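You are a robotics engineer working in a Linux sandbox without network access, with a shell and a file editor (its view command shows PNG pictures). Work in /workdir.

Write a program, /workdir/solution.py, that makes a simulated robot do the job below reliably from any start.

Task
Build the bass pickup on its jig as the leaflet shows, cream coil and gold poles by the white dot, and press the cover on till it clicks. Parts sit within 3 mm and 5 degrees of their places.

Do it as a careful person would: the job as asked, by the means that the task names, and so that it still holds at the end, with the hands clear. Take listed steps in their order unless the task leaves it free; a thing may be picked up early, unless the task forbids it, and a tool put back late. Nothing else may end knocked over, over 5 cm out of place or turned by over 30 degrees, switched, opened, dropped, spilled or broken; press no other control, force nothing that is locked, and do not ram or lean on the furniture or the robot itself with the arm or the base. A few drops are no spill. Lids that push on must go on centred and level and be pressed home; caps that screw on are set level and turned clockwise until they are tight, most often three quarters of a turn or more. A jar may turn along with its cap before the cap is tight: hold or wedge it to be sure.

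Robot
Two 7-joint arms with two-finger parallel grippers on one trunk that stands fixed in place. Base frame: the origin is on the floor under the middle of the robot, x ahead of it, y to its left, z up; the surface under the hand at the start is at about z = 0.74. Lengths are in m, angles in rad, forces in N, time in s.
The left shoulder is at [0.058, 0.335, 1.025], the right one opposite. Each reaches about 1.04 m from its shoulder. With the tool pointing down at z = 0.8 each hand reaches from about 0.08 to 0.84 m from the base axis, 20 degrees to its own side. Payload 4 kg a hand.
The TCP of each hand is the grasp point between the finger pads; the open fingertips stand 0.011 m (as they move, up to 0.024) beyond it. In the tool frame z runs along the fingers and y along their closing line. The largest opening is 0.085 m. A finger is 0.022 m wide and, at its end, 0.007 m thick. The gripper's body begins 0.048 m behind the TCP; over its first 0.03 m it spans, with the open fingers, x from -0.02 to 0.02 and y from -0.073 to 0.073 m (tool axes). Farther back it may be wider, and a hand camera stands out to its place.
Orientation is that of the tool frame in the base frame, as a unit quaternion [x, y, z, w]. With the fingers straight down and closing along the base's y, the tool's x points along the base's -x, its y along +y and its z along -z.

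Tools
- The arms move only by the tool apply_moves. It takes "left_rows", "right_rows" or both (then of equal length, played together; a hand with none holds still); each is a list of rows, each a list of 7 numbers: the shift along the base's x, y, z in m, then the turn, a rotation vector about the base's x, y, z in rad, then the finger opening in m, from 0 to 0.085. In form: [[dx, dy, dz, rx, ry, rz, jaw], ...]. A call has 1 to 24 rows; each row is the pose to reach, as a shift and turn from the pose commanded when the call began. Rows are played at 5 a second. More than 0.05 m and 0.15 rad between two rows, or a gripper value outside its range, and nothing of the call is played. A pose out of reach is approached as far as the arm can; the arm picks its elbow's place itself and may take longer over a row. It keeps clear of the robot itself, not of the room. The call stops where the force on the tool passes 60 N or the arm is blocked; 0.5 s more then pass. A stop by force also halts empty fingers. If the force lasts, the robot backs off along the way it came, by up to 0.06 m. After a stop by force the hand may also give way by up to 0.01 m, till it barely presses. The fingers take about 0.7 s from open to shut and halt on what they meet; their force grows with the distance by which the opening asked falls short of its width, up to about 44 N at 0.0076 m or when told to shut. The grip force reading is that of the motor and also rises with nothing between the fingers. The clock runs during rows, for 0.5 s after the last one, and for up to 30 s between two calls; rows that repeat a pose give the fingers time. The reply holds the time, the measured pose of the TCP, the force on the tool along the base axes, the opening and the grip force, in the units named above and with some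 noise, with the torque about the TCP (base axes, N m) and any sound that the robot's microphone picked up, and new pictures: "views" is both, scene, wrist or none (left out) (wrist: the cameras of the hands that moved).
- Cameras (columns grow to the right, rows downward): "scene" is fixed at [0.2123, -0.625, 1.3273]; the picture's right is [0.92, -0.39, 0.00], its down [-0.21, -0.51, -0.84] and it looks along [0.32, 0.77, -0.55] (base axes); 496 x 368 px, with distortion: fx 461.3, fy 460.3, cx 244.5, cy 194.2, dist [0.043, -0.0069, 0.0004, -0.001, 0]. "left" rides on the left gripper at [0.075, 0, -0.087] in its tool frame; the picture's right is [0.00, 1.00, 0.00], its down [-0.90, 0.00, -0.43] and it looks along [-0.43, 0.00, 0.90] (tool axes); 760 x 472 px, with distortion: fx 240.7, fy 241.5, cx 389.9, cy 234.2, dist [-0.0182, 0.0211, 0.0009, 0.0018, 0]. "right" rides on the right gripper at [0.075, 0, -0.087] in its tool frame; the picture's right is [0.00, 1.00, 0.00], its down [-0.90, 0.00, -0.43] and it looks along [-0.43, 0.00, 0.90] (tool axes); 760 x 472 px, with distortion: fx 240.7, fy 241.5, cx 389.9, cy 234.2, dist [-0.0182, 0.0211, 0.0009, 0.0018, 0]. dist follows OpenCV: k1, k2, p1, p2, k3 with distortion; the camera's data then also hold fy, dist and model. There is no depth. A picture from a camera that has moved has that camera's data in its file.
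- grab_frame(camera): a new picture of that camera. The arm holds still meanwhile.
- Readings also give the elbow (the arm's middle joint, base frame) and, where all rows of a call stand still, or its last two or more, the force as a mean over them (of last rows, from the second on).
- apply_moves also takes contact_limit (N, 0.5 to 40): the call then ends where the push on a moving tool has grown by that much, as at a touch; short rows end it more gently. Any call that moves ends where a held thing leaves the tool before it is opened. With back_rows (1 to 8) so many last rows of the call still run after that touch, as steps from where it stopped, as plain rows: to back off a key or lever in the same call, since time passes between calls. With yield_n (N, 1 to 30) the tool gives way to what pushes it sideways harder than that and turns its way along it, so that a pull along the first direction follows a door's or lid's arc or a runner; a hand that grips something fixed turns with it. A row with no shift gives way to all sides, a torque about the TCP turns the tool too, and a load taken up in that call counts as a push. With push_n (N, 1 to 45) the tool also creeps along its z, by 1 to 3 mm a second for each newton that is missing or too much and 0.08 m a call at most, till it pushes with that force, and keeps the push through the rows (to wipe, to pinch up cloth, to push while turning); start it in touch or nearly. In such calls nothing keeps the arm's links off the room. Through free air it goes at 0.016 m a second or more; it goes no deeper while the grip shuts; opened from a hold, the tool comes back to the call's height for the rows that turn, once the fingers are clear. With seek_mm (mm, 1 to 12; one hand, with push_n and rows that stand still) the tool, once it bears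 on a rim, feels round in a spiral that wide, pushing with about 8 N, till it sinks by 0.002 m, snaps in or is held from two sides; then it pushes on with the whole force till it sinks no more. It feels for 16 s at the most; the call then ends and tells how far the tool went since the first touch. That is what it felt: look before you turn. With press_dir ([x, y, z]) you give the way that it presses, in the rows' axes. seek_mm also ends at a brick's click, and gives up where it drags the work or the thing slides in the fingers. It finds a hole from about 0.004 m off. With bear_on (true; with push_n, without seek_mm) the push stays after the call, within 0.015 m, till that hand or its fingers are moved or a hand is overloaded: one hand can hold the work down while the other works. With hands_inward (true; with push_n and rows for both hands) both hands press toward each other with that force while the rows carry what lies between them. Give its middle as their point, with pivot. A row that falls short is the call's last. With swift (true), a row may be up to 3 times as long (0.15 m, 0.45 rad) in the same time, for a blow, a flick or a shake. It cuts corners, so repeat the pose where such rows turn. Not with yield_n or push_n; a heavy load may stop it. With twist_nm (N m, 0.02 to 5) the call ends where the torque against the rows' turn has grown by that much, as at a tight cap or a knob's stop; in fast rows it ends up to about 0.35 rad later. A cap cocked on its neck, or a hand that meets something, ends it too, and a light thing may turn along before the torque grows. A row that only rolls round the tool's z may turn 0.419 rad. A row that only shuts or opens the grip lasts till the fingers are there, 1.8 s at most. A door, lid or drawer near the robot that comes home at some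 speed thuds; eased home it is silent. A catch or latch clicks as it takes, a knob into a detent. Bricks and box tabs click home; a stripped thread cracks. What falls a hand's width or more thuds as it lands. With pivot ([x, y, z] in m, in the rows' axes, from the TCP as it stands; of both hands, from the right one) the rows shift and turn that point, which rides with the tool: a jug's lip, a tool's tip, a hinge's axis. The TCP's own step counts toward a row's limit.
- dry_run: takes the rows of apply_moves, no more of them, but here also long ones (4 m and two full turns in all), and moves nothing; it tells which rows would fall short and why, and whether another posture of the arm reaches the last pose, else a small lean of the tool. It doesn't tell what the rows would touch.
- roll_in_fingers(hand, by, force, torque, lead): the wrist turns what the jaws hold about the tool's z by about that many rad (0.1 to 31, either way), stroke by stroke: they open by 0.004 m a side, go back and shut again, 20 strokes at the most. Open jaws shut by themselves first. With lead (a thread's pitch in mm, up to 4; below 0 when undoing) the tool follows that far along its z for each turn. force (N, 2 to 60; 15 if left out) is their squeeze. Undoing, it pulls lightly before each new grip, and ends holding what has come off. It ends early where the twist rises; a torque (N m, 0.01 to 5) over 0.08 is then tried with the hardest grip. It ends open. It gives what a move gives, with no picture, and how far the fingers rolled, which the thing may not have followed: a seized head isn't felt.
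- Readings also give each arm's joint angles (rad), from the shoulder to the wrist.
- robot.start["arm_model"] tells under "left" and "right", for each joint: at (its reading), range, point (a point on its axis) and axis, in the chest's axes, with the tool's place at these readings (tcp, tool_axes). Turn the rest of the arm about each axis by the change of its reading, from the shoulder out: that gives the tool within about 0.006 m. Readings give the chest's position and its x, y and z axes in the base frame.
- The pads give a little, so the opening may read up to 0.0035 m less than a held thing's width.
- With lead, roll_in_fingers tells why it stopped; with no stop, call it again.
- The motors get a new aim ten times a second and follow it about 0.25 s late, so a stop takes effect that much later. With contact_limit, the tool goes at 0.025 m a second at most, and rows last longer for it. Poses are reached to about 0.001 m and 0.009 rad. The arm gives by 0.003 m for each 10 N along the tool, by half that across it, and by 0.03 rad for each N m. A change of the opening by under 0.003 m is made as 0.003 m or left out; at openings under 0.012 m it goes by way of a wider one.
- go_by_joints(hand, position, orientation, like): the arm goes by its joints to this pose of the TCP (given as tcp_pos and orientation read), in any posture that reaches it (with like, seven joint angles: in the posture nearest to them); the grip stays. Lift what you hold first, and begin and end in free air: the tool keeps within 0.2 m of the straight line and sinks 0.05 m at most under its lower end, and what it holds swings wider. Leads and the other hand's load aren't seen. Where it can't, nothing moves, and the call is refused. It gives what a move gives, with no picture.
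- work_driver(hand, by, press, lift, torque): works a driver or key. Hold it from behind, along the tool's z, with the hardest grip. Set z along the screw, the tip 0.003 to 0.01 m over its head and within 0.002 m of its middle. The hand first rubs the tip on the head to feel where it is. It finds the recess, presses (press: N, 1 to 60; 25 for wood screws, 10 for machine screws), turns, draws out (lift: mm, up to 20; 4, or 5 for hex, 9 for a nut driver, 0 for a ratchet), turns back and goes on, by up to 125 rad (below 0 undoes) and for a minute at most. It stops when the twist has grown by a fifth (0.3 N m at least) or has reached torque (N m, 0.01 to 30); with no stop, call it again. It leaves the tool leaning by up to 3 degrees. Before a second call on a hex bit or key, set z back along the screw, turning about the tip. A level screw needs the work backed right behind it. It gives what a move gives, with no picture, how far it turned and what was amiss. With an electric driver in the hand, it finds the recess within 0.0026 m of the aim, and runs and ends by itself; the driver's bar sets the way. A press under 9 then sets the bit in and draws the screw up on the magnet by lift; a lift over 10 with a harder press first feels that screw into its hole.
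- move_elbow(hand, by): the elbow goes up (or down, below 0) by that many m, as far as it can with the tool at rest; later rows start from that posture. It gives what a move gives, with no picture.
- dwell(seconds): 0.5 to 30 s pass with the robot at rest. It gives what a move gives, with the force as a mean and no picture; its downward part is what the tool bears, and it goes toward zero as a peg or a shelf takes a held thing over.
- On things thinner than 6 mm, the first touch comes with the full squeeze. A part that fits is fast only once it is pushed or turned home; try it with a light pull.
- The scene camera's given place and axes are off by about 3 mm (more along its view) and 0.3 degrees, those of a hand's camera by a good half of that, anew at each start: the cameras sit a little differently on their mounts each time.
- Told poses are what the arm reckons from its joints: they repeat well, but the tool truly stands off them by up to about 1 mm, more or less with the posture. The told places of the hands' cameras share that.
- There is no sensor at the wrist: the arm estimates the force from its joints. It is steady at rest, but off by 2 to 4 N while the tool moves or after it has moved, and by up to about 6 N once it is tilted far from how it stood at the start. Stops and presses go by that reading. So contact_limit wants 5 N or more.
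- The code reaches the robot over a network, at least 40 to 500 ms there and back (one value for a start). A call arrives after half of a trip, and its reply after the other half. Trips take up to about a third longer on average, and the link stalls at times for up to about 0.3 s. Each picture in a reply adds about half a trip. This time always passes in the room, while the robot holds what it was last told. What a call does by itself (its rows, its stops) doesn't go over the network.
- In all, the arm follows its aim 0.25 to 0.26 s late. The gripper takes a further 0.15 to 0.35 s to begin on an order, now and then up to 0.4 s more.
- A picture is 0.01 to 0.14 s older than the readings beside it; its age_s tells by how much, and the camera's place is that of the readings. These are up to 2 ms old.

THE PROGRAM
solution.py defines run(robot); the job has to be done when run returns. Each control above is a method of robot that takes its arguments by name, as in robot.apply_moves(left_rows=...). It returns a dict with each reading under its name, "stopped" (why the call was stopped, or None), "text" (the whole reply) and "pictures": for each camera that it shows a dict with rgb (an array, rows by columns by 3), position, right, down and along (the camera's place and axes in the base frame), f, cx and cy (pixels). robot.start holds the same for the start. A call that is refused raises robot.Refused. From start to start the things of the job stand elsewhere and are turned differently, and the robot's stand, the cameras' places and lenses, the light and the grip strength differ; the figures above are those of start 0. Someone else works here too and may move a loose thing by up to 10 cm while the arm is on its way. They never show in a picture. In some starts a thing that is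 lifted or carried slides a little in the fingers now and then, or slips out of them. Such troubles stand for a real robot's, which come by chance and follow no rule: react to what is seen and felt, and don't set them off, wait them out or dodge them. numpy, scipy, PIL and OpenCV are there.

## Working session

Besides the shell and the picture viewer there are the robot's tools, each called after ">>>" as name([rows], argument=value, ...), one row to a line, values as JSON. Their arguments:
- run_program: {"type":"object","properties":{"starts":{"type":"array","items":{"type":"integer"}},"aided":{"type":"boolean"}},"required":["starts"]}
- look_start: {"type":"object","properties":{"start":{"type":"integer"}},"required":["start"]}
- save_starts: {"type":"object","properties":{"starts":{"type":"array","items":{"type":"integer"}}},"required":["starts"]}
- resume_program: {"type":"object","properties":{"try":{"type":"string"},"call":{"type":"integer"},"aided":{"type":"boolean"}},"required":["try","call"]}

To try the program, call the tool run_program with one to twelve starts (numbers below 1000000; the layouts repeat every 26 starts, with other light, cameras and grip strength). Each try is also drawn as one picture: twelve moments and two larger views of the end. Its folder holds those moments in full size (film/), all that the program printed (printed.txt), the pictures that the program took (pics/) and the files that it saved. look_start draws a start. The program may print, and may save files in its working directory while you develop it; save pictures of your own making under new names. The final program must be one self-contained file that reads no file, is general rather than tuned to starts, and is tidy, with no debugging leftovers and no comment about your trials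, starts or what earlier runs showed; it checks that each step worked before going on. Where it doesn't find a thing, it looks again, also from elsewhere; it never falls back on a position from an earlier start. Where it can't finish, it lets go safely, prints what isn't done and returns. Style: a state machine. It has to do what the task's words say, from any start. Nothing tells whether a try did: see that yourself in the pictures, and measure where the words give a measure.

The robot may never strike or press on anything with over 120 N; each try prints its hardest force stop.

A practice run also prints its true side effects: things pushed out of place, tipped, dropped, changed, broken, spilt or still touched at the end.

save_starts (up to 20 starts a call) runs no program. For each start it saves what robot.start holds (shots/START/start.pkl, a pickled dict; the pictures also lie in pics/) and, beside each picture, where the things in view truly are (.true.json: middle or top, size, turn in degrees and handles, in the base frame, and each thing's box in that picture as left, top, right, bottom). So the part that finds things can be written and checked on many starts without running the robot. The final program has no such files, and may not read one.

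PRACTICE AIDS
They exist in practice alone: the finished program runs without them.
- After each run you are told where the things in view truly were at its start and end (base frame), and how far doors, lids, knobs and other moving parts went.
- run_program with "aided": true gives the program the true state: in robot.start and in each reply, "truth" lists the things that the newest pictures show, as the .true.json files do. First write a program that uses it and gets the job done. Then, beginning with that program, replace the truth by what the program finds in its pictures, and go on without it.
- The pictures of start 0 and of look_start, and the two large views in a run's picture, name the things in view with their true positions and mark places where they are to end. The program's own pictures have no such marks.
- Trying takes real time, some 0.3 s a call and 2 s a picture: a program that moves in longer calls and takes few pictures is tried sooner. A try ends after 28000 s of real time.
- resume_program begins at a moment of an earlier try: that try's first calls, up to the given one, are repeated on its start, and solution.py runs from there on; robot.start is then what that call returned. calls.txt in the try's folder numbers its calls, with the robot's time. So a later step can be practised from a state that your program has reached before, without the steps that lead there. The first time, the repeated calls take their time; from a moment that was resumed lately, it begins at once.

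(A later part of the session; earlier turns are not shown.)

```bash
cd /workdir; cat p3_vision.py
```

```text
# --------------------------------------------------------------------------------------
# Pictures
# --------------------------------------------------------------------------------------

def sample(image, pixels, blend=cv2.INTER_LINEAR):
    """The image at a 2D array of pixel positions; zero off the picture."""
    return cv2.remap(image, pixels.astype(np.float32), None, blend)


def likeness(tones, colour):
    """From 0 to 1: how well tones lie in the ranges of a colour."""
    low, high = np.array(colour, np.float32).T
    return np.clip(0.5 + np.minimum(tones - low, high - tones) / (0.12, 0.06, 0.06), 0, 1).min(-1)


def camera_pose(picture):
    """The camera's pose as the robot tells it."""
    axes = np.column_stack([picture[axis] for axis in ("right", "down", "along")])
    return pose(picture["position"], Rotation.from_matrix(axes).as_rotvec())


class View:
    """A picture from a hand's camera, with the hand as it stood then."""

    def __init__(self, picture, hand):
        self.hand, self.tool, self.width = hand, hand.tool, hand.width
        self.rgb = np.asarray(picture["rgb"], np.float32)
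        self.focal = np.array([picture["f"], picture.get("fy", picture["f"])])
        self.middle = np.array([picture["cx"], picture["cy"]])
        self.dist = np.array(picture.get("dist", np.zeros(5)), float)
        self.grains = {}

    @property
    def camera(self):
        return self.tool @ self.hand.mount

    def project(self, points, camera=None):
        """The pixels of points of the base frame; far off the picture for those out of view."""
        camera = self.camera if camera is None else camera
        local = (np.asarray(points) - camera[:3, 3]) @ camera[:3, :3]
        depth = np.maximum(local[..., 2], 1e-4)
        x, y = np.clip(local[..., 0] / depth, -3, 3), np.clip(local[..., 1] / depth, -3, 3)
        k1, k2, p1, p2, k3 = self.dist
        r2 = x * x + y * y
        capped = np.minimum(r2, 4.0)
        scale = 1 + capped * (k1 + capped * (k2 + capped * k3))
        return np.stack([x * scale + 2 * p1 * x * y + p2 * (r2 + 2 * x * x),
                         y * scale + 2 * p2 * x * y + p1 * (r2 + 2 * y * y)],
                        -1) * self.focal + self.middle

    def mask_without(self, hulls, mask):
        """A copy of the mask with the pictures of these convex bodies cut out."""
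        mask = mask.copy()
        for hull in hulls:
            corners = cv2.convexHull(np.round(self.project(hull)).astype(np.int32))
            cv2.fillConvexPoly(mask, corners, 0)
        return mask

    @cached_property
    def clear(self):
        """1 where the gripper does not cover the picture."""
        mask = np.zeros(self.rgb.shape[:2], np.float32)
        palm = self.project(carry(self.tool, (0, 0, -40 * MM)))[1]
        mask[3:int(palm), 3:-3] = 1
        mask = self.mask_without([carry(self.tool, hull) for hull in finger_hulls(self.width)], mask)
        return cv2.erode(mask, np.ones((3, 3), np.uint8))

    @cached_property
    def tones(self):
        """Brightness, red over green and green over blue, all relative to the table's grey."""
        rgb = cv2.GaussianBlur(self.rgb, (0, 0), 0.7)
        pixels = rgb[::4, ::4][self.clear[::4, ::4] > 0]
        peak = pixels.max(1)
        grey = pixels[(peak - pixels.min(1) < 0.3 * peak) & (peak > 50)]
        rgb = rgb / np.median(grey if len(grey) > 100 else pixels + 1, 0)
        bright = rgb.mean(2)
        return np.dstack([bright, (rgb[..., 0] - rgb[..., 1]) / (bright + 0.02),
                          (rgb[..., 1] - rgb[..., 2]) / (bright + 0.02)]).astype(np.float32)

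    def grain(self, *kind):
        if kind not in self.grains:
            self.grains[kind] = edge_field(self.rgb, *kind)
        return self.grains[kind]


def edge_field(rgb, blur, crisp=False):
    """Each pixel's edge direction as a doubled angle, 1 long on clear edges, 0 on plain areas.

    With crisp, the soft edges of shadows do not count."""
    level = np.sqrt(cv2.GaussianBlur(rgb, (0, 0), blur) + 10)
    gx, gy = (cv2.Sobel(level, -1, dx, 1 - dx) / 8 for dx in (1, 0))
    xx, yy, xy = (gx * gx).mean(2), (gy * gy).mean(2), (gx * gy).mean(2)
    weight = 1 / (xx + yy + 0.012)
    if crisp:
        weight *= 1.15 * np.clip((xx + yy) / (cv2.GaussianBlur(xx + yy, (0, 0), 2.5) + 1e-6) - 0.7, 0, 1)
    return np.dstack([xx - yy, 2 * xy]) * weight[..., None]


# --------------------------------------------------------------------------------------
# Fitting shapes to pictures
# --------------------------------------------------------------------------------------

def edges_in(view, shape, place, mask):
    """The shape's edge samples that are open to the view, their pixels and outward normals."""
    edges = shape.edges(carry(inverse(place), view.camera[:3, 3]))
    pixels, along, out = (view.project(carry(place, edges[:, :3] + 1e-4 * shift))
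                          for shift in (0, edges[:, 3:6], edges[:, 6:9]))
    normals = (along - pixels)[:, ::-1] * (1, -1)
    normals /= np.linalg.norm(normals, axis=1, keepdims=True) + 1e-12
    normals *= np.where(((out - pixels) * normals).sum(1) < 0, -1, 1)[:, None]
    shown = sample(mask, pixels[None])[0] > 0.99
    return edges[shown], pixels[shown], normals[shown]


def projected(view, trials, points):
    """The pixels of a thing's points, a row for each trial pose."""
    return view.project(points @ trials[:, :3, :3].transpose(0, 2, 1) + trials[:, None, :3, 3])


def agreement(views, shape, place, trials, blur=0.7):
    """For each trial pose near a place: how well the pictures' edges bear it out (up to 1)."""
    total, count = np.zeros(len(trials)), 0
    for view in views:
        edges, _, normals = edges_in(view, shape, place, view.clear)
        if len(edges):
            doubled = np.column_stack([normals[:, 0] ** 2 - normals[:, 1] ** 2, 2 * normals.prod(1)])
            grain = view.grain(blur, shape in BARS and blur < 1)
            total += (sample(grain, projected(view, trials, edges[:, :3])) * doubled).sum((1, 2))
            count += len(edges)
    return total / max(count, 20)


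def support(views, shape, place):
    return agreement(views, shape, place, place[None])[0]


def varied(place, steps):
    """The place moved by each row of steps along and about its own axes."""
    moves = np.tile(np.eye(4), (len(steps), 1, 1))
    moves[:, :3, :3], moves[:, :3, 3] = Rotation.from_rotvec(steps[:, 3:]).as_matrix(), steps[:, :3]
    return place @ moves


def comb(views, shape, place, reach, step):
    """The best pose on a grid round a place, with a reach and a step for each of its own axes."""
    counts = np.round(reach / np.maximum(step, 1e-9))
    trials = varied(place, np.array(list(product(*(np.arange(-count, count + 1) for count in counts)))) * step)
    return trials[np.argmax(agreement(views, shape, place, trials))]


def home_in(views, shape, place):
    """The best pose in all six freedoms, by random trials that close in on colour and edges."""
    draws = np.random.default_rng(0)
    mean, spread = np.zeros(6), np.diag(freedom(6, 4, 7, 12, 9, 5) ** 2)
    for blur in (2.5,) * 6 + (1.4,) * 5 + (0.7,) * 4:
        steps = draws.multivariate_normal(mean, spread, 400)
        trials = varied(place, steps)
        score = agreement(views, shape, varied(place, mean[None])[0], trials, blur) + 0.4 * np.mean(
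            [likeness(sample(view.tones, projected(view, trials, shape.body_points())), shape.colour)
             for view in views], (0, 2))
        best = steps[np.argsort(score)[-40:]]
        mean, spread = best.mean(0), 0.25 * spread + 0.75 * np.cov(best.T)
    return refine(views, shape, varied(place, mean[None])[0], freedom(1.5, 1.5, 1.5, 3, 2, 1.5))


def nearest_edges(view, shape, place, reach, mask):
    """Edge samples paired with the strongest picture edge within reach (pixels) of each."""
    edges, pixels, normals = edges_in(view, shape, place, mask)
    if not len(edges):
        return edges[:, :3], pixels, normals
    offsets = np.arange(-reach - 0.75, reach + 0.76, 0.25)
    profile = sample(view.rgb, pixels[:, None] + normals[:, None] * offsets[:, None], cv2.INTER_CUBIC)
    fall = profile[:, :-4] - profile[:, 4:]
    strength = np.where(edges[:, 9:] == 0, np.linalg.norm(fall, axis=2),
                        fall.sum(2) * edges[:, 9:] / np.sqrt(3))
    peak = strength.argmax(1)
    good = (peak > 0) & (peak < strength.shape[1] - 1) & (strength.max(1) > 6)
    before, at, after = (strength[good, peak[good] + step] for step in (-1, 0, 1))
    found = offsets[peak[good] + 2] + 0.125 * (before - after) / np.minimum(before - 2 * at + after, -1e-6)
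    return edges[good, :3], pixels[good] + normals[good] * found[:, None], normals[good]


def adjust(views, pairs, placed, guess, reach):
    """The values, each of unit spread, for which placed(values) lays the samples on their edges."""
    def misses(values):
        place = placed(values)
        return np.concatenate([((view.project(carry(place, points)) - pixels) * normals).sum(1)
                               for view, (points, pixels, normals) in zip(views, pairs)])

    unit = np.eye(len(guess))
    for _ in range(4):
        off = misses(guess)
        slopes = np.array([misses(guess + 0.01 * step) - off for step in unit]) / 0.01
        weighted = slopes / (0.25 + (off / (0.6 * reach)) ** 2)
        guess = guess - np.linalg.solve(weighted @ slopes.T + unit, weighted @ off + guess)
    return guess


def refine(views, shape, place, spread, hidden=(), reaches=(2.5, 1.5, 1.25), expected=None):
    """Fits a pose to the edges; spread is how far it may stray from the expected, by axis."""
    expected = place if expected is None else expected
    masks = [view.mask_without(hidden, view.clear) for view in views]
    spread = np.maximum(spread, 1e-7)
    offset = inverse(expected) @ place
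    guess = np.r_[offset[:3, 3], turn_of(offset)] / spread

    def placed(values):
        return expected @ pose(*np.split(values * spread, 2))

    for reach in reaches:
        pairs = [nearest_edges(view, shape, placed(guess), reach, mask)
                 for view, mask in zip(views, masks)]
        guess = adjust(views, pairs, placed, guess, reach)
    return placed(guess)


def freedom(x=0.0, y=0.0, z=0.0, roll=0.0, pitch=0.0, yaw=0.0):
    """Six amounts from millimetres and degrees."""
    return np.array([x * MM, y * MM, z * MM, roll * DEG, pitch * DEG, yaw * DEG])


def colour_share(views, shape, place):
    """How much of a block's top has its colour, in the view where most has."""
    shares = [0.0]
    for view in views:
        pixels = view.project(carry(place, shape.body_points()))[None]
        shown = sample(view.clear, pixels)[0] > 0.99
        if shown.sum() > 5:
            shares.append(likeness(sample(view.tones, pixels)[0][shown], shape.colour).mean())
    return max(shares)


def best_views(views, place, count):
    """The views that show a place from nearest and most from above."""
    around = carry(place, box((-0.012, -0.012, 0), (0.012, 0.012, 0.02)))
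    rated = []
    for view in views:
        ray = view.camera[:3, 3] - place[:3, 3]
        if sample(view.clear, view.project(around)[None]).min() > 0.99:
            rated.append((np.linalg.norm(ray) ** 2 / ray[2], len(rated), view))
    return [view for *_, view in sorted(rated)[:count]]


# --------------------------------------------------------------------------------------
# Finding things on the table
# --------------------------------------------------------------------------------------

LEAST_MERIT, SURE_MERIT = 0.56, 0.72


class Plan:
    """A grid over the table: rows run along the base's x, columns along its y."""

    def __init__(self, low, high, cell):
        self.low, self.cell = np.array(low), cell
        self.xy = np.dstack(np.meshgrid(np.arange(low[0], high[0], cell),
                                        np.arange(low[1], high[1], cell), indexing="ij"))

    def seen(self, view, z):
        """The pixel of each cell at this height, and how well the view shows it."""
        points = np.dstack([self.xy, np.full(self.xy.shape[:2], z)])
        pixels = view.project(points).astype(np.float32)
        ray = view.camera[:3, 3] - points
        steep = ray[..., 2] / np.linalg.norm(ray, axis=2)
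        shown = sample(cv2.erode(view.clear, np.ones((7, 7), np.uint8)), pixels)
        return pixels, (shown * np.where(steep > 0.5, steep ** 4, 0)).astype(np.float32)

    def blend(self, views, z, layer):
        """The mean over the views of layer(view, pixels)."""
        total, weights = 0, 0.05
        for view in views:
            pixels, weight = self.seen(view, z)
            if weight.any():
                values = np.atleast_3d(layer(view, pixels))
                total, weights = total + values * weight[..., None], weights + weight[..., None]
        return (total / weights).astype(np.float32)

    def cells(self, points):
        """Column and row of points of the base frame."""
        return ((np.asarray(points)[..., :2] - self.low) / self.cell)[..., ::-1]

    def cover(self, image, points, value):
        corners = cv2.convexHull(np.round(self.cells(points)).astype(np.int32))
        cv2.fillConvexPoly(image, corners, value)

    def peaks(self, score, apart, floor, count):
        """The strongest local maxima, as (row, column)."""
        size = 2 * int(apart / self.cell) + 1
        top = (score >= cv2.dilate(score, np.ones((size, size), np.uint8))) & (score > floor)
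        cells = []
        for cell in sorted(zip(*np.nonzero(top)), key=lambda cell: -score[cell]):
            if len(cells) < count and all(np.hypot(*np.subtract(cell, other)) > size / 2 for other in cells):
                cells.append(cell)
        return cells


@dataclass(eq=False)
class Thing:
    shape: Shape
    place: np.ndarray

    def corners(self, margin=0.0):
        return carry(self.place, self.shape.corners(margin))

    @property
    def middle(self):
        return carry(self.place, (0, 0, self.shape.size[2] / 2))

    @property
    def solids(self):
        return [carry(self.place, solid) for solid in self.shape.solids] or [self.corners()]

    @property
    def on_its_side(self):
        return tilt_of(self.place) > 55 * DEG

    def sliding(self, shift, turn):
        """The freedom, by its own axes, that it has on a level surface (mm, degrees)."""
        upward = abs(self.place[2, :3]) > 0.7
        turns = turn * upward * (1, 1, not isinstance(self.shape, Pole))
        return freedom(*shift * ~upward, *turns)

    def distance(self, point):
        """How far a point lies from its outline, as seen from above; 0 inside."""
        outline = cv2.convexHull(self.corners()[:, :2].astype(np.float32))
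        return max(0.0, -cv2.pointPolygonTest(outline, tuple(map(float, point[:2])), True))


def squared(thing, axis):
    """The thing, turned about its middle by the least that lays one of its edges along an axis."""
    edge = thing.place[:3, np.argmax(abs(thing.place[axis, :3]))]
    turn, _ = Rotation.align_vectors([np.eye(3)[axis] * np.sign(edge[axis])], [edge])
    return Thing(thing.shape, pose(thing.middle, turn.as_rotvec()) @ shifted(thing.place, -thing.middle))


def block_hints(views, plan, shape, level, taken, count):
    """Flat poses at this height where the block's colour fills its outline, each with a score."""
    tint = plan.blend(views, level + shape.face,
                      lambda view, pixels: likeness(sample(view.tones, pixels), shape.colour))[..., 0]
    for thing in taken:
        if thing.place[2, 3] + thing.shape.face > level + 8 * MM:
            plan.cover(tint, thing.corners(), 0)
    reach = int((shape.size[0] / 2 + 12 * MM) / plan.cell)
    x, y = np.mgrid[-reach:reach + 1, -reach:reach + 1] * plan.cell
    yaws, scores = np.arange(0, np.pi, 7.5 * DEG), []
    for yaw in yaws:
        outside = np.maximum(abs(x * np.cos(yaw) + y * np.sin(yaw)) - shape.size[0] / 2,
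                             abs(y * np.cos(yaw) - x * np.sin(yaw)) - shape.size[1] / 2)
        inner, border = outside < 0, (outside > MM) & (outside < 8 * MM)
        scores.append(cv2.filter2D(tint, -1, inner / inner.sum() - border / border.sum(),
                                   borderType=cv2.BORDER_CONSTANT))
    best, turn = np.max(scores, 0), np.argmax(scores, 0)
    return [(best[cell], flat(*plan.xy[cell], level, yaws[turn[cell]]))
            for cell in plan.peaks(best, 15 * MM, 0.15, count)]


def likeliest(hints, shape, doubt):
    return [place for _, place in sorted(hints, key=lambda hint: 2 * doubt(Thing(shape, hint[1])) - hint[0])]


def block_merit(views, shape, place):
    return support(views, shape, place) * (colour_share(views, shape, place) > 0.35)


def find_block(views, plan, shape, floor, taken, doubt, count=3):
    """The best match of a block that rests on the table, and its merit less the doubt(thing)."""
    best, found = -np.inf, None
    for place in likeliest(block_hints(views, plan, shape, floor, taken, 50), shape, doubt)[:20]:
        near = best_views(views, place, count)
        if near and best < SURE_MERIT:
            place = comb(near, shape, place, freedom(7.5, 7.5, yaw=7.5), freedom(1.25, 1.25, yaw=1.25))
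            thing = Thing(shape, refine(near, shape, place, freedom(2, 2, yaw=2), reaches=(1.5, 1.25)))
            merit = block_merit(near, shape, thing.place)
            print("block", shape.name, np.round(thing.middle / MM), round(merit, 2), round(doubt(thing), 2)) if merit > 0.5 and (shape in BARS or shape in LAID_FLAT) else 0  # DEV
            if merit > LEAST_MERIT and merit - doubt(thing) > best:
                best, found = merit - doubt(thing), thing
    return best, found


def find_fallen(views, plan, shape, floor, taken, doubt):
    """The same for a block that lies askew or on other things."""
    hints = [hint for level in floor + millimetres(4, 13, 21, 28, 38)
             for hint in block_hints(views, plan, shape, level, taken, 6)]
    best, found = -np.inf, None
    for place in likeliest(hints, shape, doubt)[:12]:
        near = best_views(views, place, 4)
        if len(near) > 1 and best < SURE_MERIT:
            thing = Thing(shape, home_in(near, shape, place))
            level = refine(near, shape, squared(thing, 2).place, freedom(2, 2, 2, yaw=2))
            if tilt_of(thing.place) < 30 * DEG and support(near, shape, level) > support(near, shape, thing.place) - 0.05:
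                thing.place = level
            merit = block_merit(near, shape, thing.place) * (thing.corners()[:, 2].min() > floor - 3 * MM)
            print("fallen", shape.name, np.round(thing.middle / MM), round(tilt_of(thing.place) / DEG), round(merit, 2)) if merit > 0.45 else 0  # DEV
            if merit > LEAST_MERIT and merit - doubt(thing) > best:
                best, found = merit - doubt(thing), thing
    return best, found


def find_jig(views, plan, floor):
    """The jig, turned so that its dot lies on its own +y side."""
    _, jig = find_block(views, plan, JIG, floor, [], lambda thing: 0, count=1)
    if jig:
        def whiteness(place):
            spot = carry(place, box(millimetres(-3, 35, 20), millimetres(3, 41, 20)))
            return sum(sample(view.tones, view.project(spot)[None])[0, :, 0].mean()
                       for view in best_views(views, place, 4))
        jig.place = max((jig.place, jig.place @ HALF_TURN), key=whiteness)
    return jig


def calibrate(hand, views, jig):
    """Fits the camera's mount and the jig's place to the jig's marks; tells how well they fit."""
    pairs = []
    for view in views:
        place = comb([view], JIG, jig.place, freedom(12, 12, yaw=2), freedom(0.75, 0.75, yaw=1))
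        place = refine([view], JIG_MARKS, place, freedom(2, 2, 4, 0.5, 0.5, 1), reaches=(4, 3, 2))
        pairs.append(nearest_edges(view, JIG_MARKS, place, 1.5, view.clear))
    spread = np.r_[freedom(3, 3, 3, 0.4, 0.4, 0.4), 10 * MM, 10 * MM, 3 * DEG]

    def placed(values):
        shift = values * spread
        hand.mount = hand.told_mount @ pose(shift[:3], shift[3:6])
        return jig.place @ flat(shift[6], shift[7], 0, shift[8])

    guess = np.zeros(len(spread))
    for reach in (20, 4, 1.5, 1.25):
        guess = adjust(views, pairs, placed, guess, reach)
        if reach < 5:
            pairs = [nearest_edges(view, JIG_MARKS, placed(guess), 1.5, view.clear) for view in views]
    jig.place = placed(guess)
    return support(views, JIG_MARKS, jig.place)


def ring_kernel(radius, cell):
    """Filters for the two layers of an edge field that answer 1 to a circle of this radius."""
    reach = int(radius / cell) + 2
    y, x = np.mgrid[-reach:reach + 1, -reach:reach + 1] * cell
    weight = np.clip(1 - abs(np.hypot(x, y) - radius) / (1.2 * cell), 0, 1)
    angle = 2 * np.arctan2(y, x)
    return np.cos(angle) * weight / weight.sum(), np.sin(angle) * weight / weight.sum()


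def disc_scores(views, plan, z):
    """For each cell: how well the views show the round top of a pole there, at this height."""
    kernels = ring_kernel(POLE_RADIUS - 0.4 * MM, plan.cell)

    def layer(view, pixels):
        grain = edge_field(sample(view.rgb, pixels), 0.6)
        return sum(cv2.filter2D(grain[..., k], -1, kernel) for k, kernel in enumerate(kernels))

    return plan.blend(views, z, layer)[..., 0]


def goldness(views, place):
    """The share of a pole's picture that is yellow, glare apart."""
    body = carry(place, np.vstack([ring(0, 0, z, 2.5 * MM, 8)[:, :3] for z in np.linspace(4, 22, 7) * MM]))
    tones = []
    for view in views:
        pixels = view.project(body)[None]
        usable = (sample(view.clear, pixels)[0] > 0.99) & (sample(view.rgb, pixels)[0].min(1) < 235)
        tones += list(sample(view.tones, pixels)[0, usable, 2])
    return np.mean(np.array(tones + [0]) > 0.3)


def pole_of(views, place):
    """A pole of the metal that the views show at this place."""
    return Thing(GOLD if goldness(views, place) > 0.22 else SILVER, place)


def head_brightness(views, place):
    """How bright a pole's top is in the view where it is darkest; a hole is dark in all."""
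    top = carry(place, ring(0, 0, POLE_LENGTH, 2 * MM, 8)[:, :3])
    return min(np.median(sample(view.tones, view.project(top)[None])[0, :, 0]) for view in views)


def pole_merit(views, pole):
    """How well the views show a pole. One that lies also has streaks, which end where it does."""
    outline = support(views, GOLD, pole.place)
    if not pole.on_its_side:
        return outline
    trials = np.array([pole.place @ pose((0, 0, z)) for z in (0, -POLE_LENGTH, POLE_LENGTH)])
    streaks, *beyond = agreement(views, POLE_BARREL, pole.place, trials)
    return (outline + streaks - max(0, *beyond) / 2) / 2


def standing_poles(views, plan, z, allowed, leaning=False, among_holes=False):
    """Poles that stand at this height on the allowed cells, each with its merit."""
    score = disc_scores(views, plan, z + POLE_LENGTH - 0.5 * MM) * allowed
    for cell in plan.peaks(score, 6 * MM, 0.35, 14):
        place = flat(*plan.xy[cell], z, 0)
        near = best_views(views, place, 4)
        if len(near) > among_holes and (not among_holes or head_brightness(near, place) > 0.22):
            if leaning:
                place = leaning_pole(near, place)
            else:
                place = refine(near, GOLD, place, freedom(1.5, 1.5), reaches=(2, 1.5, 1.25))
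            yield support(near, GOLD, place), pole_of(near, place)


def leaning_pole(views, place):
    """Fits a pole that may lean, turning it about its top, which shows best."""
    top = pose((0, 0, POLE_LENGTH))
    trials = np.array([place @ top @ pose((0, 0, z), (roll, pitch, 0)) @ inverse(top)
                       for z in millimetres(-2, 0) for roll, pitch in product(np.arange(-3, 4) * 6 * DEG, repeat=2)])
    place = trials[np.argmax(agreement(views, GOLD, place, trials))]
    return refine(views, GOLD, place, freedom(3, 3, 2, 8, 8), reaches=(1.5, 1.5, 1.25))


def lying_pose(x, y, z, yaw):
    """The pose of a pole that lies at this height with its middle over x, y."""
    return flat(x, y, z + POLE_RADIUS, yaw) @ pose((-POLE_LENGTH / 2, 0, 0), (0, np.pi / 2, 0))


def lying_poles(views, plan, z, allowed, slack=0.0):
    """Poles that lie at this height on the allowed cells, each with its merit."""
    grain = plan.blend(views, z + POLE_RADIUS, lambda view, pixels: edge_field(sample(view.rgb, pixels), 0.6))
    reach = int(15 * MM / plan.cell)
    x, y = np.mgrid[-reach:reach + 1, -reach:reach + 1] * plan.cell
    yaws, scores = np.arange(0, np.pi, 10 * DEG), []
    for yaw in yaws:
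        along, across = abs(x * np.cos(yaw) + y * np.sin(yaw)), abs(y * np.cos(yaw) - x * np.sin(yaw))
        sides = (abs(across - POLE_RADIUS) < MM) & (along < 9 * MM)
        ends = (abs(along - POLE_LENGTH / 2) < 1.2 * MM) & (across < 3 * MM)
        scores.append(cv2.filter2D(grain @ np.float32((np.cos(2 * yaw), -np.sin(2 * yaw))), -1,
                                   0.6 * sides / sides.sum() - 0.4 * ends / ends.sum()))
    for cell in plan.peaks(np.max(scores, 0) * allowed, 8 * MM, 0.22, 8):
        place = lying_pose(*plan.xy[cell], z, yaws[np.argmax([score[cell] for score in scores])])
        near = best_views(views, place, 4)
        if near:
            pole = pole_of(near, refine(near, GOLD, place, freedom(slack / MM, 2, 2, 8), reaches=(2, 1.5, 1.25)))
            yield pole_merit(near, pole), pole


# --------------------------------------------------------------------------------------
# Parts in the hand and on their seats
# --------------------------------------------------------------------------------------

def held_pose(view, held):
    """Where the view shows a held block; None if it has slid too far to be fitted as it is."""
    shape, expected = held.shape, view.tool @ held.place
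    unmoved = comb([view], shape, expected, freedom(1), freedom(0.25))
    unmoved = refine([view], shape, unmoved, freedom(0.5, 0.5, yaw=0.7), reaches=(1.5, 1.25))
    place = comb([view], shape, expected, freedom(1, 0, 7, 0, 12), freedom(1, 0, 0.5, 0, 1))
    place = refine([view], shape, place, freedom(0.5, 0.5, 1, 0.5, 1.5, 0.7))
    print("free", np.round((inverse(expected) @ place)[:3, 3] / MM, 1), round(turn_of(inverse(expected) @ place)[1] / DEG, 1), round(support([view], shape, place), 2), end=" ")  # DEV
    if (support([view], shape, unmoved) > support([view], shape, place) - 0.1
            and close(unmoved, expected, 1.1 * MM, 2 * DEG)):
        place = unmoved
    off = inverse(expected) @ place  # DEV
    print("held", np.round(off[:3, 3] / MM, 1), np.round(turn_of(off) / DEG, 1), round(support([view], shape, place), 2))  # DEV
    return place if support([view], shape, place) > 0.6 and close(place, expected, 6 * MM, 8 * DEG) else None


def seated_offset(views, shape, seat):
    """How a part that is on or above its seat stands off it; None if it is not there."""
    if isinstance(shape, Pole):
        rises = np.array([seat @ pose((0, 0, z)) for z in np.arange(-1, 19, 0.5) * MM])
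        place = rises[np.argmax(agreement(views, POLE_HEAD, seat, rises))]
        place = refine(views, POLE_HEAD, place, freedom(0.4, 0.4, 1), reaches=(1.5, 1.25))
        merit, least = support(views, POLE_HEAD, place) * (head_brightness(views, place) > 0.4), 0.3
        print("bright", round(head_brightness(views, place), 2), end=" ")  # DEV
    else:
        rises = np.array([seat @ pose((x, y, z), (0, pitch, 0)) for x, y, z, pitch in product(
            millimetres(-1, 0, 1), millimetres(-1, 0, 1), np.arange(0, 21) * MM, np.arange(-6, 7) * 1.5 * DEG)])
        place = rises[np.argmax(agreement(views, shape, seat, rises))]
        place = refine(views, shape, place, freedom(1, 1, 1.5, 1, 1.5, 1))
        merit, least = block_merit(views, shape, place), 0.65
    offset = inverse(seat) @ place
    print("seated", np.round(offset[:3, 3] / MM, 1), np.round(turn_of(offset) / DEG, 1), round(merit, 2))  # DEV
    return offset if merit > least and np.linalg.norm(offset[:2, 3]) < 2.5 * MM and abs(yaw_of(offset)) < 3 * DEG else None
```

```bash
cd /workdir; cat p4_arm.py p5_bench.py
```

```text
# --------------------------------------------------------------------------------------
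# Arms
# --------------------------------------------------------------------------------------

OPEN = 0.085
HOVER = 0.04
WRIST_REACH = 0.731
WRIST_TO_TCP = 0.3095
DRIFT_GAIN = 0.3        # the share of each move's miss that later moves allow for
ELBOW_OUT = [-0.2, 0.5, -0.5, 1.5, 0.25, 1.2, 2.0]


class Hand:
    """One arm: its readings, the pose that it was last told, and its moves."""

    def __init__(self, robot, name):
        start = robot.start
        self.robot, self.name = robot, name
        self.side = 1 if name == "left" else -1
        self.bias, self.heard = np.zeros(3), []
        self.read(start)
        self.aim, self.jaw = self.tool, min(self.width, OPEN)
        self.shoulder = (start["chest position"]
                         + np.dot(start["arm_model"][name]["point"][1], start["chest axes"]))
        self.told_mount = self.mount = inverse(self.tool) @ camera_pose(start["pictures"][name])

    def read(self, reply):
        self.reply = reply
        turn = Rotation.from_quat(reply[self.name + "_orientation"]).as_rotvec()
        self.tool = pose(reply[self.name + "_tcp_pos"] + self.bias, turn)
        self.width = reply[self.name + "_width"]
        self.force = np.array(reply[self.name + "_ft_force"])  # DEV
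        self.heard += [str(reply["heard"])] if reply.get("heard") else []

    def correct(self, bias):
        """From now on, takes the tool to stand this far from where the arm reckons it."""
        self.bias = self.bias + bias
        self.tool, self.aim = shifted(self.tool, bias), shifted(self.aim, bias)

    @property
    def holding(self):
        return self.width > self.jaw + 2 * MM

    @property
    def overreached(self):
        return "out of reach" in self.reply["text"]

    def wrist(self, tool):
        """The wrist's place as seen from the shoulder."""
        return tool[:3, 3] - WRIST_TO_TCP * tool[:3, 2] - self.shoulder

    def angles(self, tool):
        """Yaw, lean and twist of a pose. The last joint cannot pass the twist 0."""
        yaw, lean = tool_angles(tool)
        heading = np.arctan2(*self.wrist(tool)[1::-1])
        twist = wrapped(self.side * (yaw - heading) - 140 * DEG) + 140 * DEG
        return heading + self.side * twist, lean, twist

    def strain(self, tool):
        """How awkward a pose is for this arm: 0 if easy, infinite if out of reach."""
        slack = WRIST_REACH - np.linalg.norm(self.wrist(raised(tool, HOVER)))
        twist = self.angles(tool)[2] / DEG
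        if slack < 0 or not 10 < twist < 270 or self.wrist(tool)[0] < 0.15:
            return np.inf
        return (np.interp(slack, (0, 0.02, 0.06, 0.3), (4, 1, 0.3, 0))
                + np.interp(twist, (10, 35, 120, 220, 270), (2, 0.3, 0, 0.3, 2)))

    def pulled_in(self, tool):
        """The pose, drawn toward the shoulder as far as an easy reach needs."""
        wrist = self.wrist(tool)
        room = np.sqrt((WRIST_REACH - 0.015) ** 2 - wrist[2] ** 2)
        return shifted(tool, (*(wrist[:2] * min(0, room / np.linalg.norm(wrist[:2]) - 1)), 0))

    def path(self, goals, step=0.045, start=None):
        """Poses from the present aim through the goals, no farther apart than a row allows."""
        poses, start = [], self.aim if start is None else start
        for goal, stride in zip(goals, np.broadcast_to(step, len(goals))):
            (yaw0, lean0, _), (yaw1, lean1, _) = self.angles(start), self.angles(goal)
            shift = goal[:3, 3] - start[:3, 3]
            angle = np.hypot(yaw1 - yaw0, np.linalg.norm(lean1 - lean0)) * (
                1 + 0.4 * max(np.linalg.norm(lean0), np.linalg.norm(lean1)))
            count = max(1, int(np.ceil(max(np.linalg.norm(shift) / stride, angle / 0.13))))
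            poses += [tool_pose(start[:3, 3] + share * shift, yaw0 + share * (yaw1 - yaw0),
                                lean0 + share * (lean1 - lean0))
                      for share in np.arange(1, count + 1) / count]
            start = goal
        return poses

    def rows(self, poses):
        return {self.name + "_rows": [[*map(float, each[:3, 3] - self.aim[:3, 3]),
                                       *map(float, turn_of(each @ inverse(self.aim))), self.jaw]
                                      for each in poses]}

    def follow(self, reply, poses, free=True):
        """Takes in the reply to a call that played these poses; tells whether it got through."""
        self.read(reply)
        start, self.aim = self.aim, poses[-1]
        arrived = not reply["stopped"] and close(self.tool, self.aim, 4 * MM, 0.04)
        if "on the row's line" in (reply["stopped"] or ""):
            line = (self.aim - start)[:3, 3]
            self.aim = shifted(self.aim, line * ((self.tool - self.aim)[:3, 3] @ line) / max(line @ line, 1e-10))
        elif reply["stopped"] or self.overreached:
            self.aim, arrived = self.tool, arrived and close(self.tool, self.aim, 2 * MM, 0.02)
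        elif free and arrived:
            self.aim = shifted(self.aim, DRIFT_GAIN * (self.tool - self.aim)[:3, 3])
        if free and not arrived:
            self.aim = self.tool
        return arrived

    def move(self, *goals, jaw=None, step=0.045, look=False, **options):
        """Goes through the goals in straight lines; tells whether it got to the last one."""
        if jaw is not None:
            self.jaw = float(np.clip(jaw, 0, OPEN))
        poses = self.path(goals or [self.aim], step)
        poses += poses[-1:] * look
        while poses:
            batch, poses = poses[:24], poses[24:]
            shown = {"views": "wrist"} if look and not poses else {}
            reply = self.robot.apply_moves(**self.rows(batch), **shown, **options)
            if not self.follow(reply, batch, free=bool(goals) and not options):
                return False
        return True

    def view(self):
        """The picture of the last move, or a new one."""
        pictures = self.reply.get("pictures") or {}
        if self.name not in pictures:
            pictures = self.robot.grab_frame(camera=self.name)["pictures"]
        return View(pictures[self.name], self)

    def look(self, *goals, **options):
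        self.move(*goals, look=True, **options)
        return self.view()

    def route(self, goal, height):
        """The corners of a way to the goal that crosses the table at this height or above."""
        return [raised(end, max(0, height - end[2, 3])) for end in (self.aim, goal)] + [goal]

    def lower(self, goal, slow=6 * MM, limit=7):
        """Goes down to a pose, the last stretch slowly, or until it touches something.

        Gives how far above that pose it ended."""
        back = (self.aim - goal)[:3, 3]
        self.move(shifted(goal, back * min(1, slow / max(back[2], 1e-6))), goal,
                  step=(5 * MM, 1.2 * MM), contact_limit=limit)
        return self.tool[2, 3] - goal[2, 3]

    def reaches(self, goals):
        """Whether the robot finds every pose on this way in reach."""
        poses = self.path(goals)
        poses = poses[::-1][::len(poses) // 24 + 1][::-1]
        try:
            return "fall short" not in self.robot.dry_run(**self.rows(poses))["text"]
        except self.robot.Refused:
            return False

    @property
    def tangled(self):
        """Whether the arm's shoulder or wrist is wound the other way round than usual."""
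        joints = self.reply[self.name + "_joint angles"]
        return abs(joints[0]) > 1.8 or abs(joints[6] + self.angles(self.tool)[2] - np.pi) > 1.6

    def untangle(self, goal):
        """Brings the arm to the goal by its joints, into its usual posture.

        A wrist that is wound the other way only comes round with the tool leaning outward."""
        wrist = self.wrist(goal)
        for lean in (0, 0.3, 0.6, 0.9):
            leaned = tool_pose((0, 0, 0), self.angles(goal)[0], lean * wrist[:2] / np.linalg.norm(wrist[:2]))
            leaned = shifted(leaned, wrist - self.wrist(leaned))
            try:
                self.read(self.robot.go_by_joints(
                    hand=self.name, position=(leaned[:3, 3] - self.bias).tolist(), like=ELBOW_OUT,
                    orientation=Rotation.from_matrix(leaned[:3, :3]).as_quat().tolist()))
            except self.robot.Refused:
                continue
            self.aim = self.tool
            return self.move(goal) if lean else True
        return False


def look_together(hands, goals):
    """Moves both hands at once and takes a picture with each."""
    paths = [hand.path([goal]) for hand, goal in zip(hands, goals)]
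    count = max(map(len, paths)) + 1
    paths = [path + path[-1:] * (count - len(path)) for path in paths]
    for first in range(0, count, 24):
        batches = [path[first:first + 24] for path in paths]
        reply = hands[0].robot.apply_moves(views="wrist" if first + 24 >= count else "none",
                                           **hands[0].rows(batches[0]), **hands[1].rows(batches[1]))
        if not all([hand.follow(reply, batch) for hand, batch in zip(hands, batches)]):
            break
    return [hand.view() for hand in hands]


# --------------------------------------------------------------------------------------
# The table and what lies on it
# --------------------------------------------------------------------------------------

LEAFLET_SLOPE = 1.45
FOREIGN_HEIGHT = 55 * MM


def disc(radius, cell):
    size = 2 * int(round(radius / cell)) + 1
    return cv2.getStructuringElement(cv2.MORPH_ELLIPSE, (size, size))


def inland(mask, cell):
    """For each cell of a mask: how far it lies from the mask's border."""
    return cv2.distanceTransform(mask.astype(np.uint8), cv2.DIST_L2, 5) * cell


class Bench:
    """The table's height and bounds, the jig, the parts built on it and the loose things."""

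    def __init__(self):
        self.floor = 0.74
        self.jig, self.built, self.loose = None, [], []
        self.coarse, self.fine = (Plan((0.2, -0.55), (1.0, 0.55), cell * MM) for cell in (2, 1))
        self.table = self.foreign = np.zeros(self.fine.xy.shape[:2], np.float32)
        self.doubted = []

    @property
    def things(self):
        return [self.jig] + self.built + self.loose

    def doubt(self, thing):
        """What speaks against a find: that it is off the table, or where the hands found nothing."""
        off_table = self.table.any() and not sample(self.table, self.fine.cells(thing.middle)[None, None]).any()
        return 0.2 * off_table + 0.1 * sum(np.linalg.norm(thing.middle - point) < 5 * MM for point in self.doubted)

    def take_stock(self, views, wanted):
        """Finds the table's bounds, the pole holder and the wanted parts."""
        self.loose, unsure = [], []
        for shape in (HOLDER, COVER, PLATE, CREAM, BLACK, BAR):
            if shape is HOLDER or shape in wanted:
                merit, thing = find_block(views, self.coarse, shape, self.floor, self.things, self.doubt)
                if merit < SURE_MERIT and shape is not HOLDER:
                    unsure.append((shape, merit, thing))
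                elif thing:
                    self.loose.append(thing)
        for shape, best, thing in unsure:
            searches = [(find_fallen, shape, 0.08)]
            if shape in ON_EDGE:
                searches = [(find_block, ON_EDGE[shape], 0), *searches, (find_fallen, ON_EDGE[shape], 0.08)]
            for find, look, handicap in searches:
                if best < SURE_MERIT:
                    merit, other = find(views, self.coarse, look, self.floor, self.things, self.doubt)
                    if merit - handicap > best:
                        best, thing = merit - handicap, other
            self.loose += [thing] if thing else []
        self.find_bounds(views)
        self.find_poles(views, wanted)

    def find_bounds(self, views):
        """Takes the plain grey area round the jig as the table, and all else as in the way."""
        plan, hulls = self.coarse, [thing.corners(3 * MM) for thing in self.things]

        def layers(view, pixels):
            tones, bare = sample(view.tones, pixels), sample(view.mask_without(hulls, view.clear), pixels)
            return np.dstack([np.ones_like(bare), bare, likeness(tones, TABLE_COLOUR) * bare,
                              tones * bare[..., None]])

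        blend = plan.blend(views, self.floor, layers)
        seen, hidden = blend[..., 0] > 0.6, blend[..., 1] < 0.15
        grey, tones = np.split(blend[..., 2:] / np.maximum(blend[..., 1:2], 0.02), [1], axis=2)
        steps = cv2.morphologyEx(tones[..., 0], cv2.MORPH_GRADIENT, disc(4 * MM, plan.cell))
        plain = (seen & ((grey[..., 0] > 0.6) & (steps < 0.2) | hidden)).astype(np.uint8)
        for thing in self.things:
            plan.cover(plain, thing.corners(10 * MM), 1)
        _, patches = cv2.connectedComponents(cv2.morphologyEx(plain, cv2.MORPH_OPEN, disc(10 * MM, plan.cell)))
        table = patches == patches[tuple(plan.cells(self.jig.middle).astype(int)[::-1])]
        _, patches, sizes, _ = cv2.connectedComponentsWithStats((~table).astype(np.uint8))
        table |= sizes[patches, cv2.CC_STAT_AREA] * plan.cell ** 2 < 0.08 ** 2
        table = cv2.erode(cv2.dilate(table.astype(np.uint8), disc(24 * MM, plan.cell)), disc(20 * MM, plan.cell))
        foreign = (table == 0) & (seen | (plan.xy[..., 0] > self.jig.middle[0]))
        tinted = foreign & seen & (abs(tones[..., 1:]).max(2) > 0.3)
        tinted = cv2.morphologyEx(tinted.astype(np.uint8), cv2.MORPH_OPEN, disc(6 * MM, plan.cell))
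        heights = np.maximum(np.minimum(LEAFLET_SLOPE * inland(foreign, plan.cell), 0.3), tinted * FOREIGN_HEIGHT)
        size = self.fine.xy.shape[1::-1]
        self.table, self.foreign = cv2.resize(table, size), cv2.resize(heights.astype(np.float32), size)

    def find_poles(self, views, wanted):
        """Looks for upright poles on the table first, then for those that lie or rest on things."""
        plan, blocks = self.fine, self.things
        bare = self.table * (cv2.dilate(self.foreign, disc(8 * MM, plan.cell)) == 0)
        for thing in blocks:
            plan.cover(bare, thing.corners(2 * MM), 0)
        likely, unlikely, heights = [standing_poles(views, plan, self.floor, bare)], [], self.heights()
        for thing in blocks:
            level, top = thing.place[2, 3] + thing.shape.face, np.zeros_like(bare)
            plan.cover(top, thing.corners(11 * MM if thing.shape is BAR else 0), 1)
            if thing.shape is BAR and thing in self.loose:
                likely.append(standing_poles(views, plan, level, top, leaning=True))
            top = top * (heights < level - self.floor + 4 * MM)
            if top.any() and not isinstance(thing.shape, Pole):
                unlikely += [lying_poles(views, plan, level, top, 1.5 * MM),
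                             standing_poles(views, plan, level, top, among_holes=True)]
        likely.append(lying_poles(views, plan, self.floor, bare))
        finds = []
        for search, least in [(search, 0.33) for search in likely] + [(chain(*unlikely), 0.48)]:
            if any(len(self.parts(metal)) < wanted.count(metal) for metal in (GOLD, SILVER)):
                finds += [(merit - least - self.doubt(pole), pole) for merit, pole in search if merit > least]
                self.admit([find for find in finds if find[0] > 0], wanted)
        self.admit(finds, wanted)

    def admit(self, finds, wanted):
        """Lists the best of the poles found, as far as they are still missing."""
        for _, pole in sorted(finds, key=lambda find: -find[0]):
            apart = all(np.linalg.norm(pole.middle - other.middle) > 9 * MM
                        for other in self.things if isinstance(other.shape, Pole))
            if apart and len(self.parts(pole.shape)) < wanted.count(pole.shape):
                self.loose.append(pole)

    def parts(self, shape):
        return [thing for thing in self.loose if shape in (thing.shape, LAID_FLAT.get(thing.shape))]

    def heights(self, without=None):
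        """For each cell: how high the things other than this one stand above the table."""
        heights = np.zeros_like(self.foreign)
        solids = [solid for thing in self.things if thing is not without for solid in thing.solids]
        for solid in sorted(solids, key=lambda solid: solid[:, 2].max()):
            self.fine.cover(heights, solid, float(solid[:, 2].max() - self.floor))
        return np.maximum(heights, self.foreign)

    def is_on_jig(self, thing):
        return self.jig.distance(thing.middle) == 0 and thing.middle[2] > self.floor + JIG.size[2] - 5 * MM

    def strays(self):
        """The loose parts that lie on the jig, the topmost first."""
        return sorted(filter(self.is_on_jig, self.loose), key=lambda thing: -thing.middle[2])

    def neighbours(self, part, reach):
        """The other loose parts whose middle lies within reach of this one, the nearest first."""
        others = [thing for thing in self.loose if thing is not part and thing.shape is not HOLDER
                  and min(part.distance(thing.middle), thing.distance(part.middle)) < reach]
        return sorted(others, key=lambda thing: part.distance(thing.middle))

    def riders(self, part):
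        """The loose parts that rest on this one."""
        return [thing for thing in self.neighbours(part, 14 * MM)
                if thing.corners()[:, 2].min() > part.corners()[:, 2].min() + MM]
```

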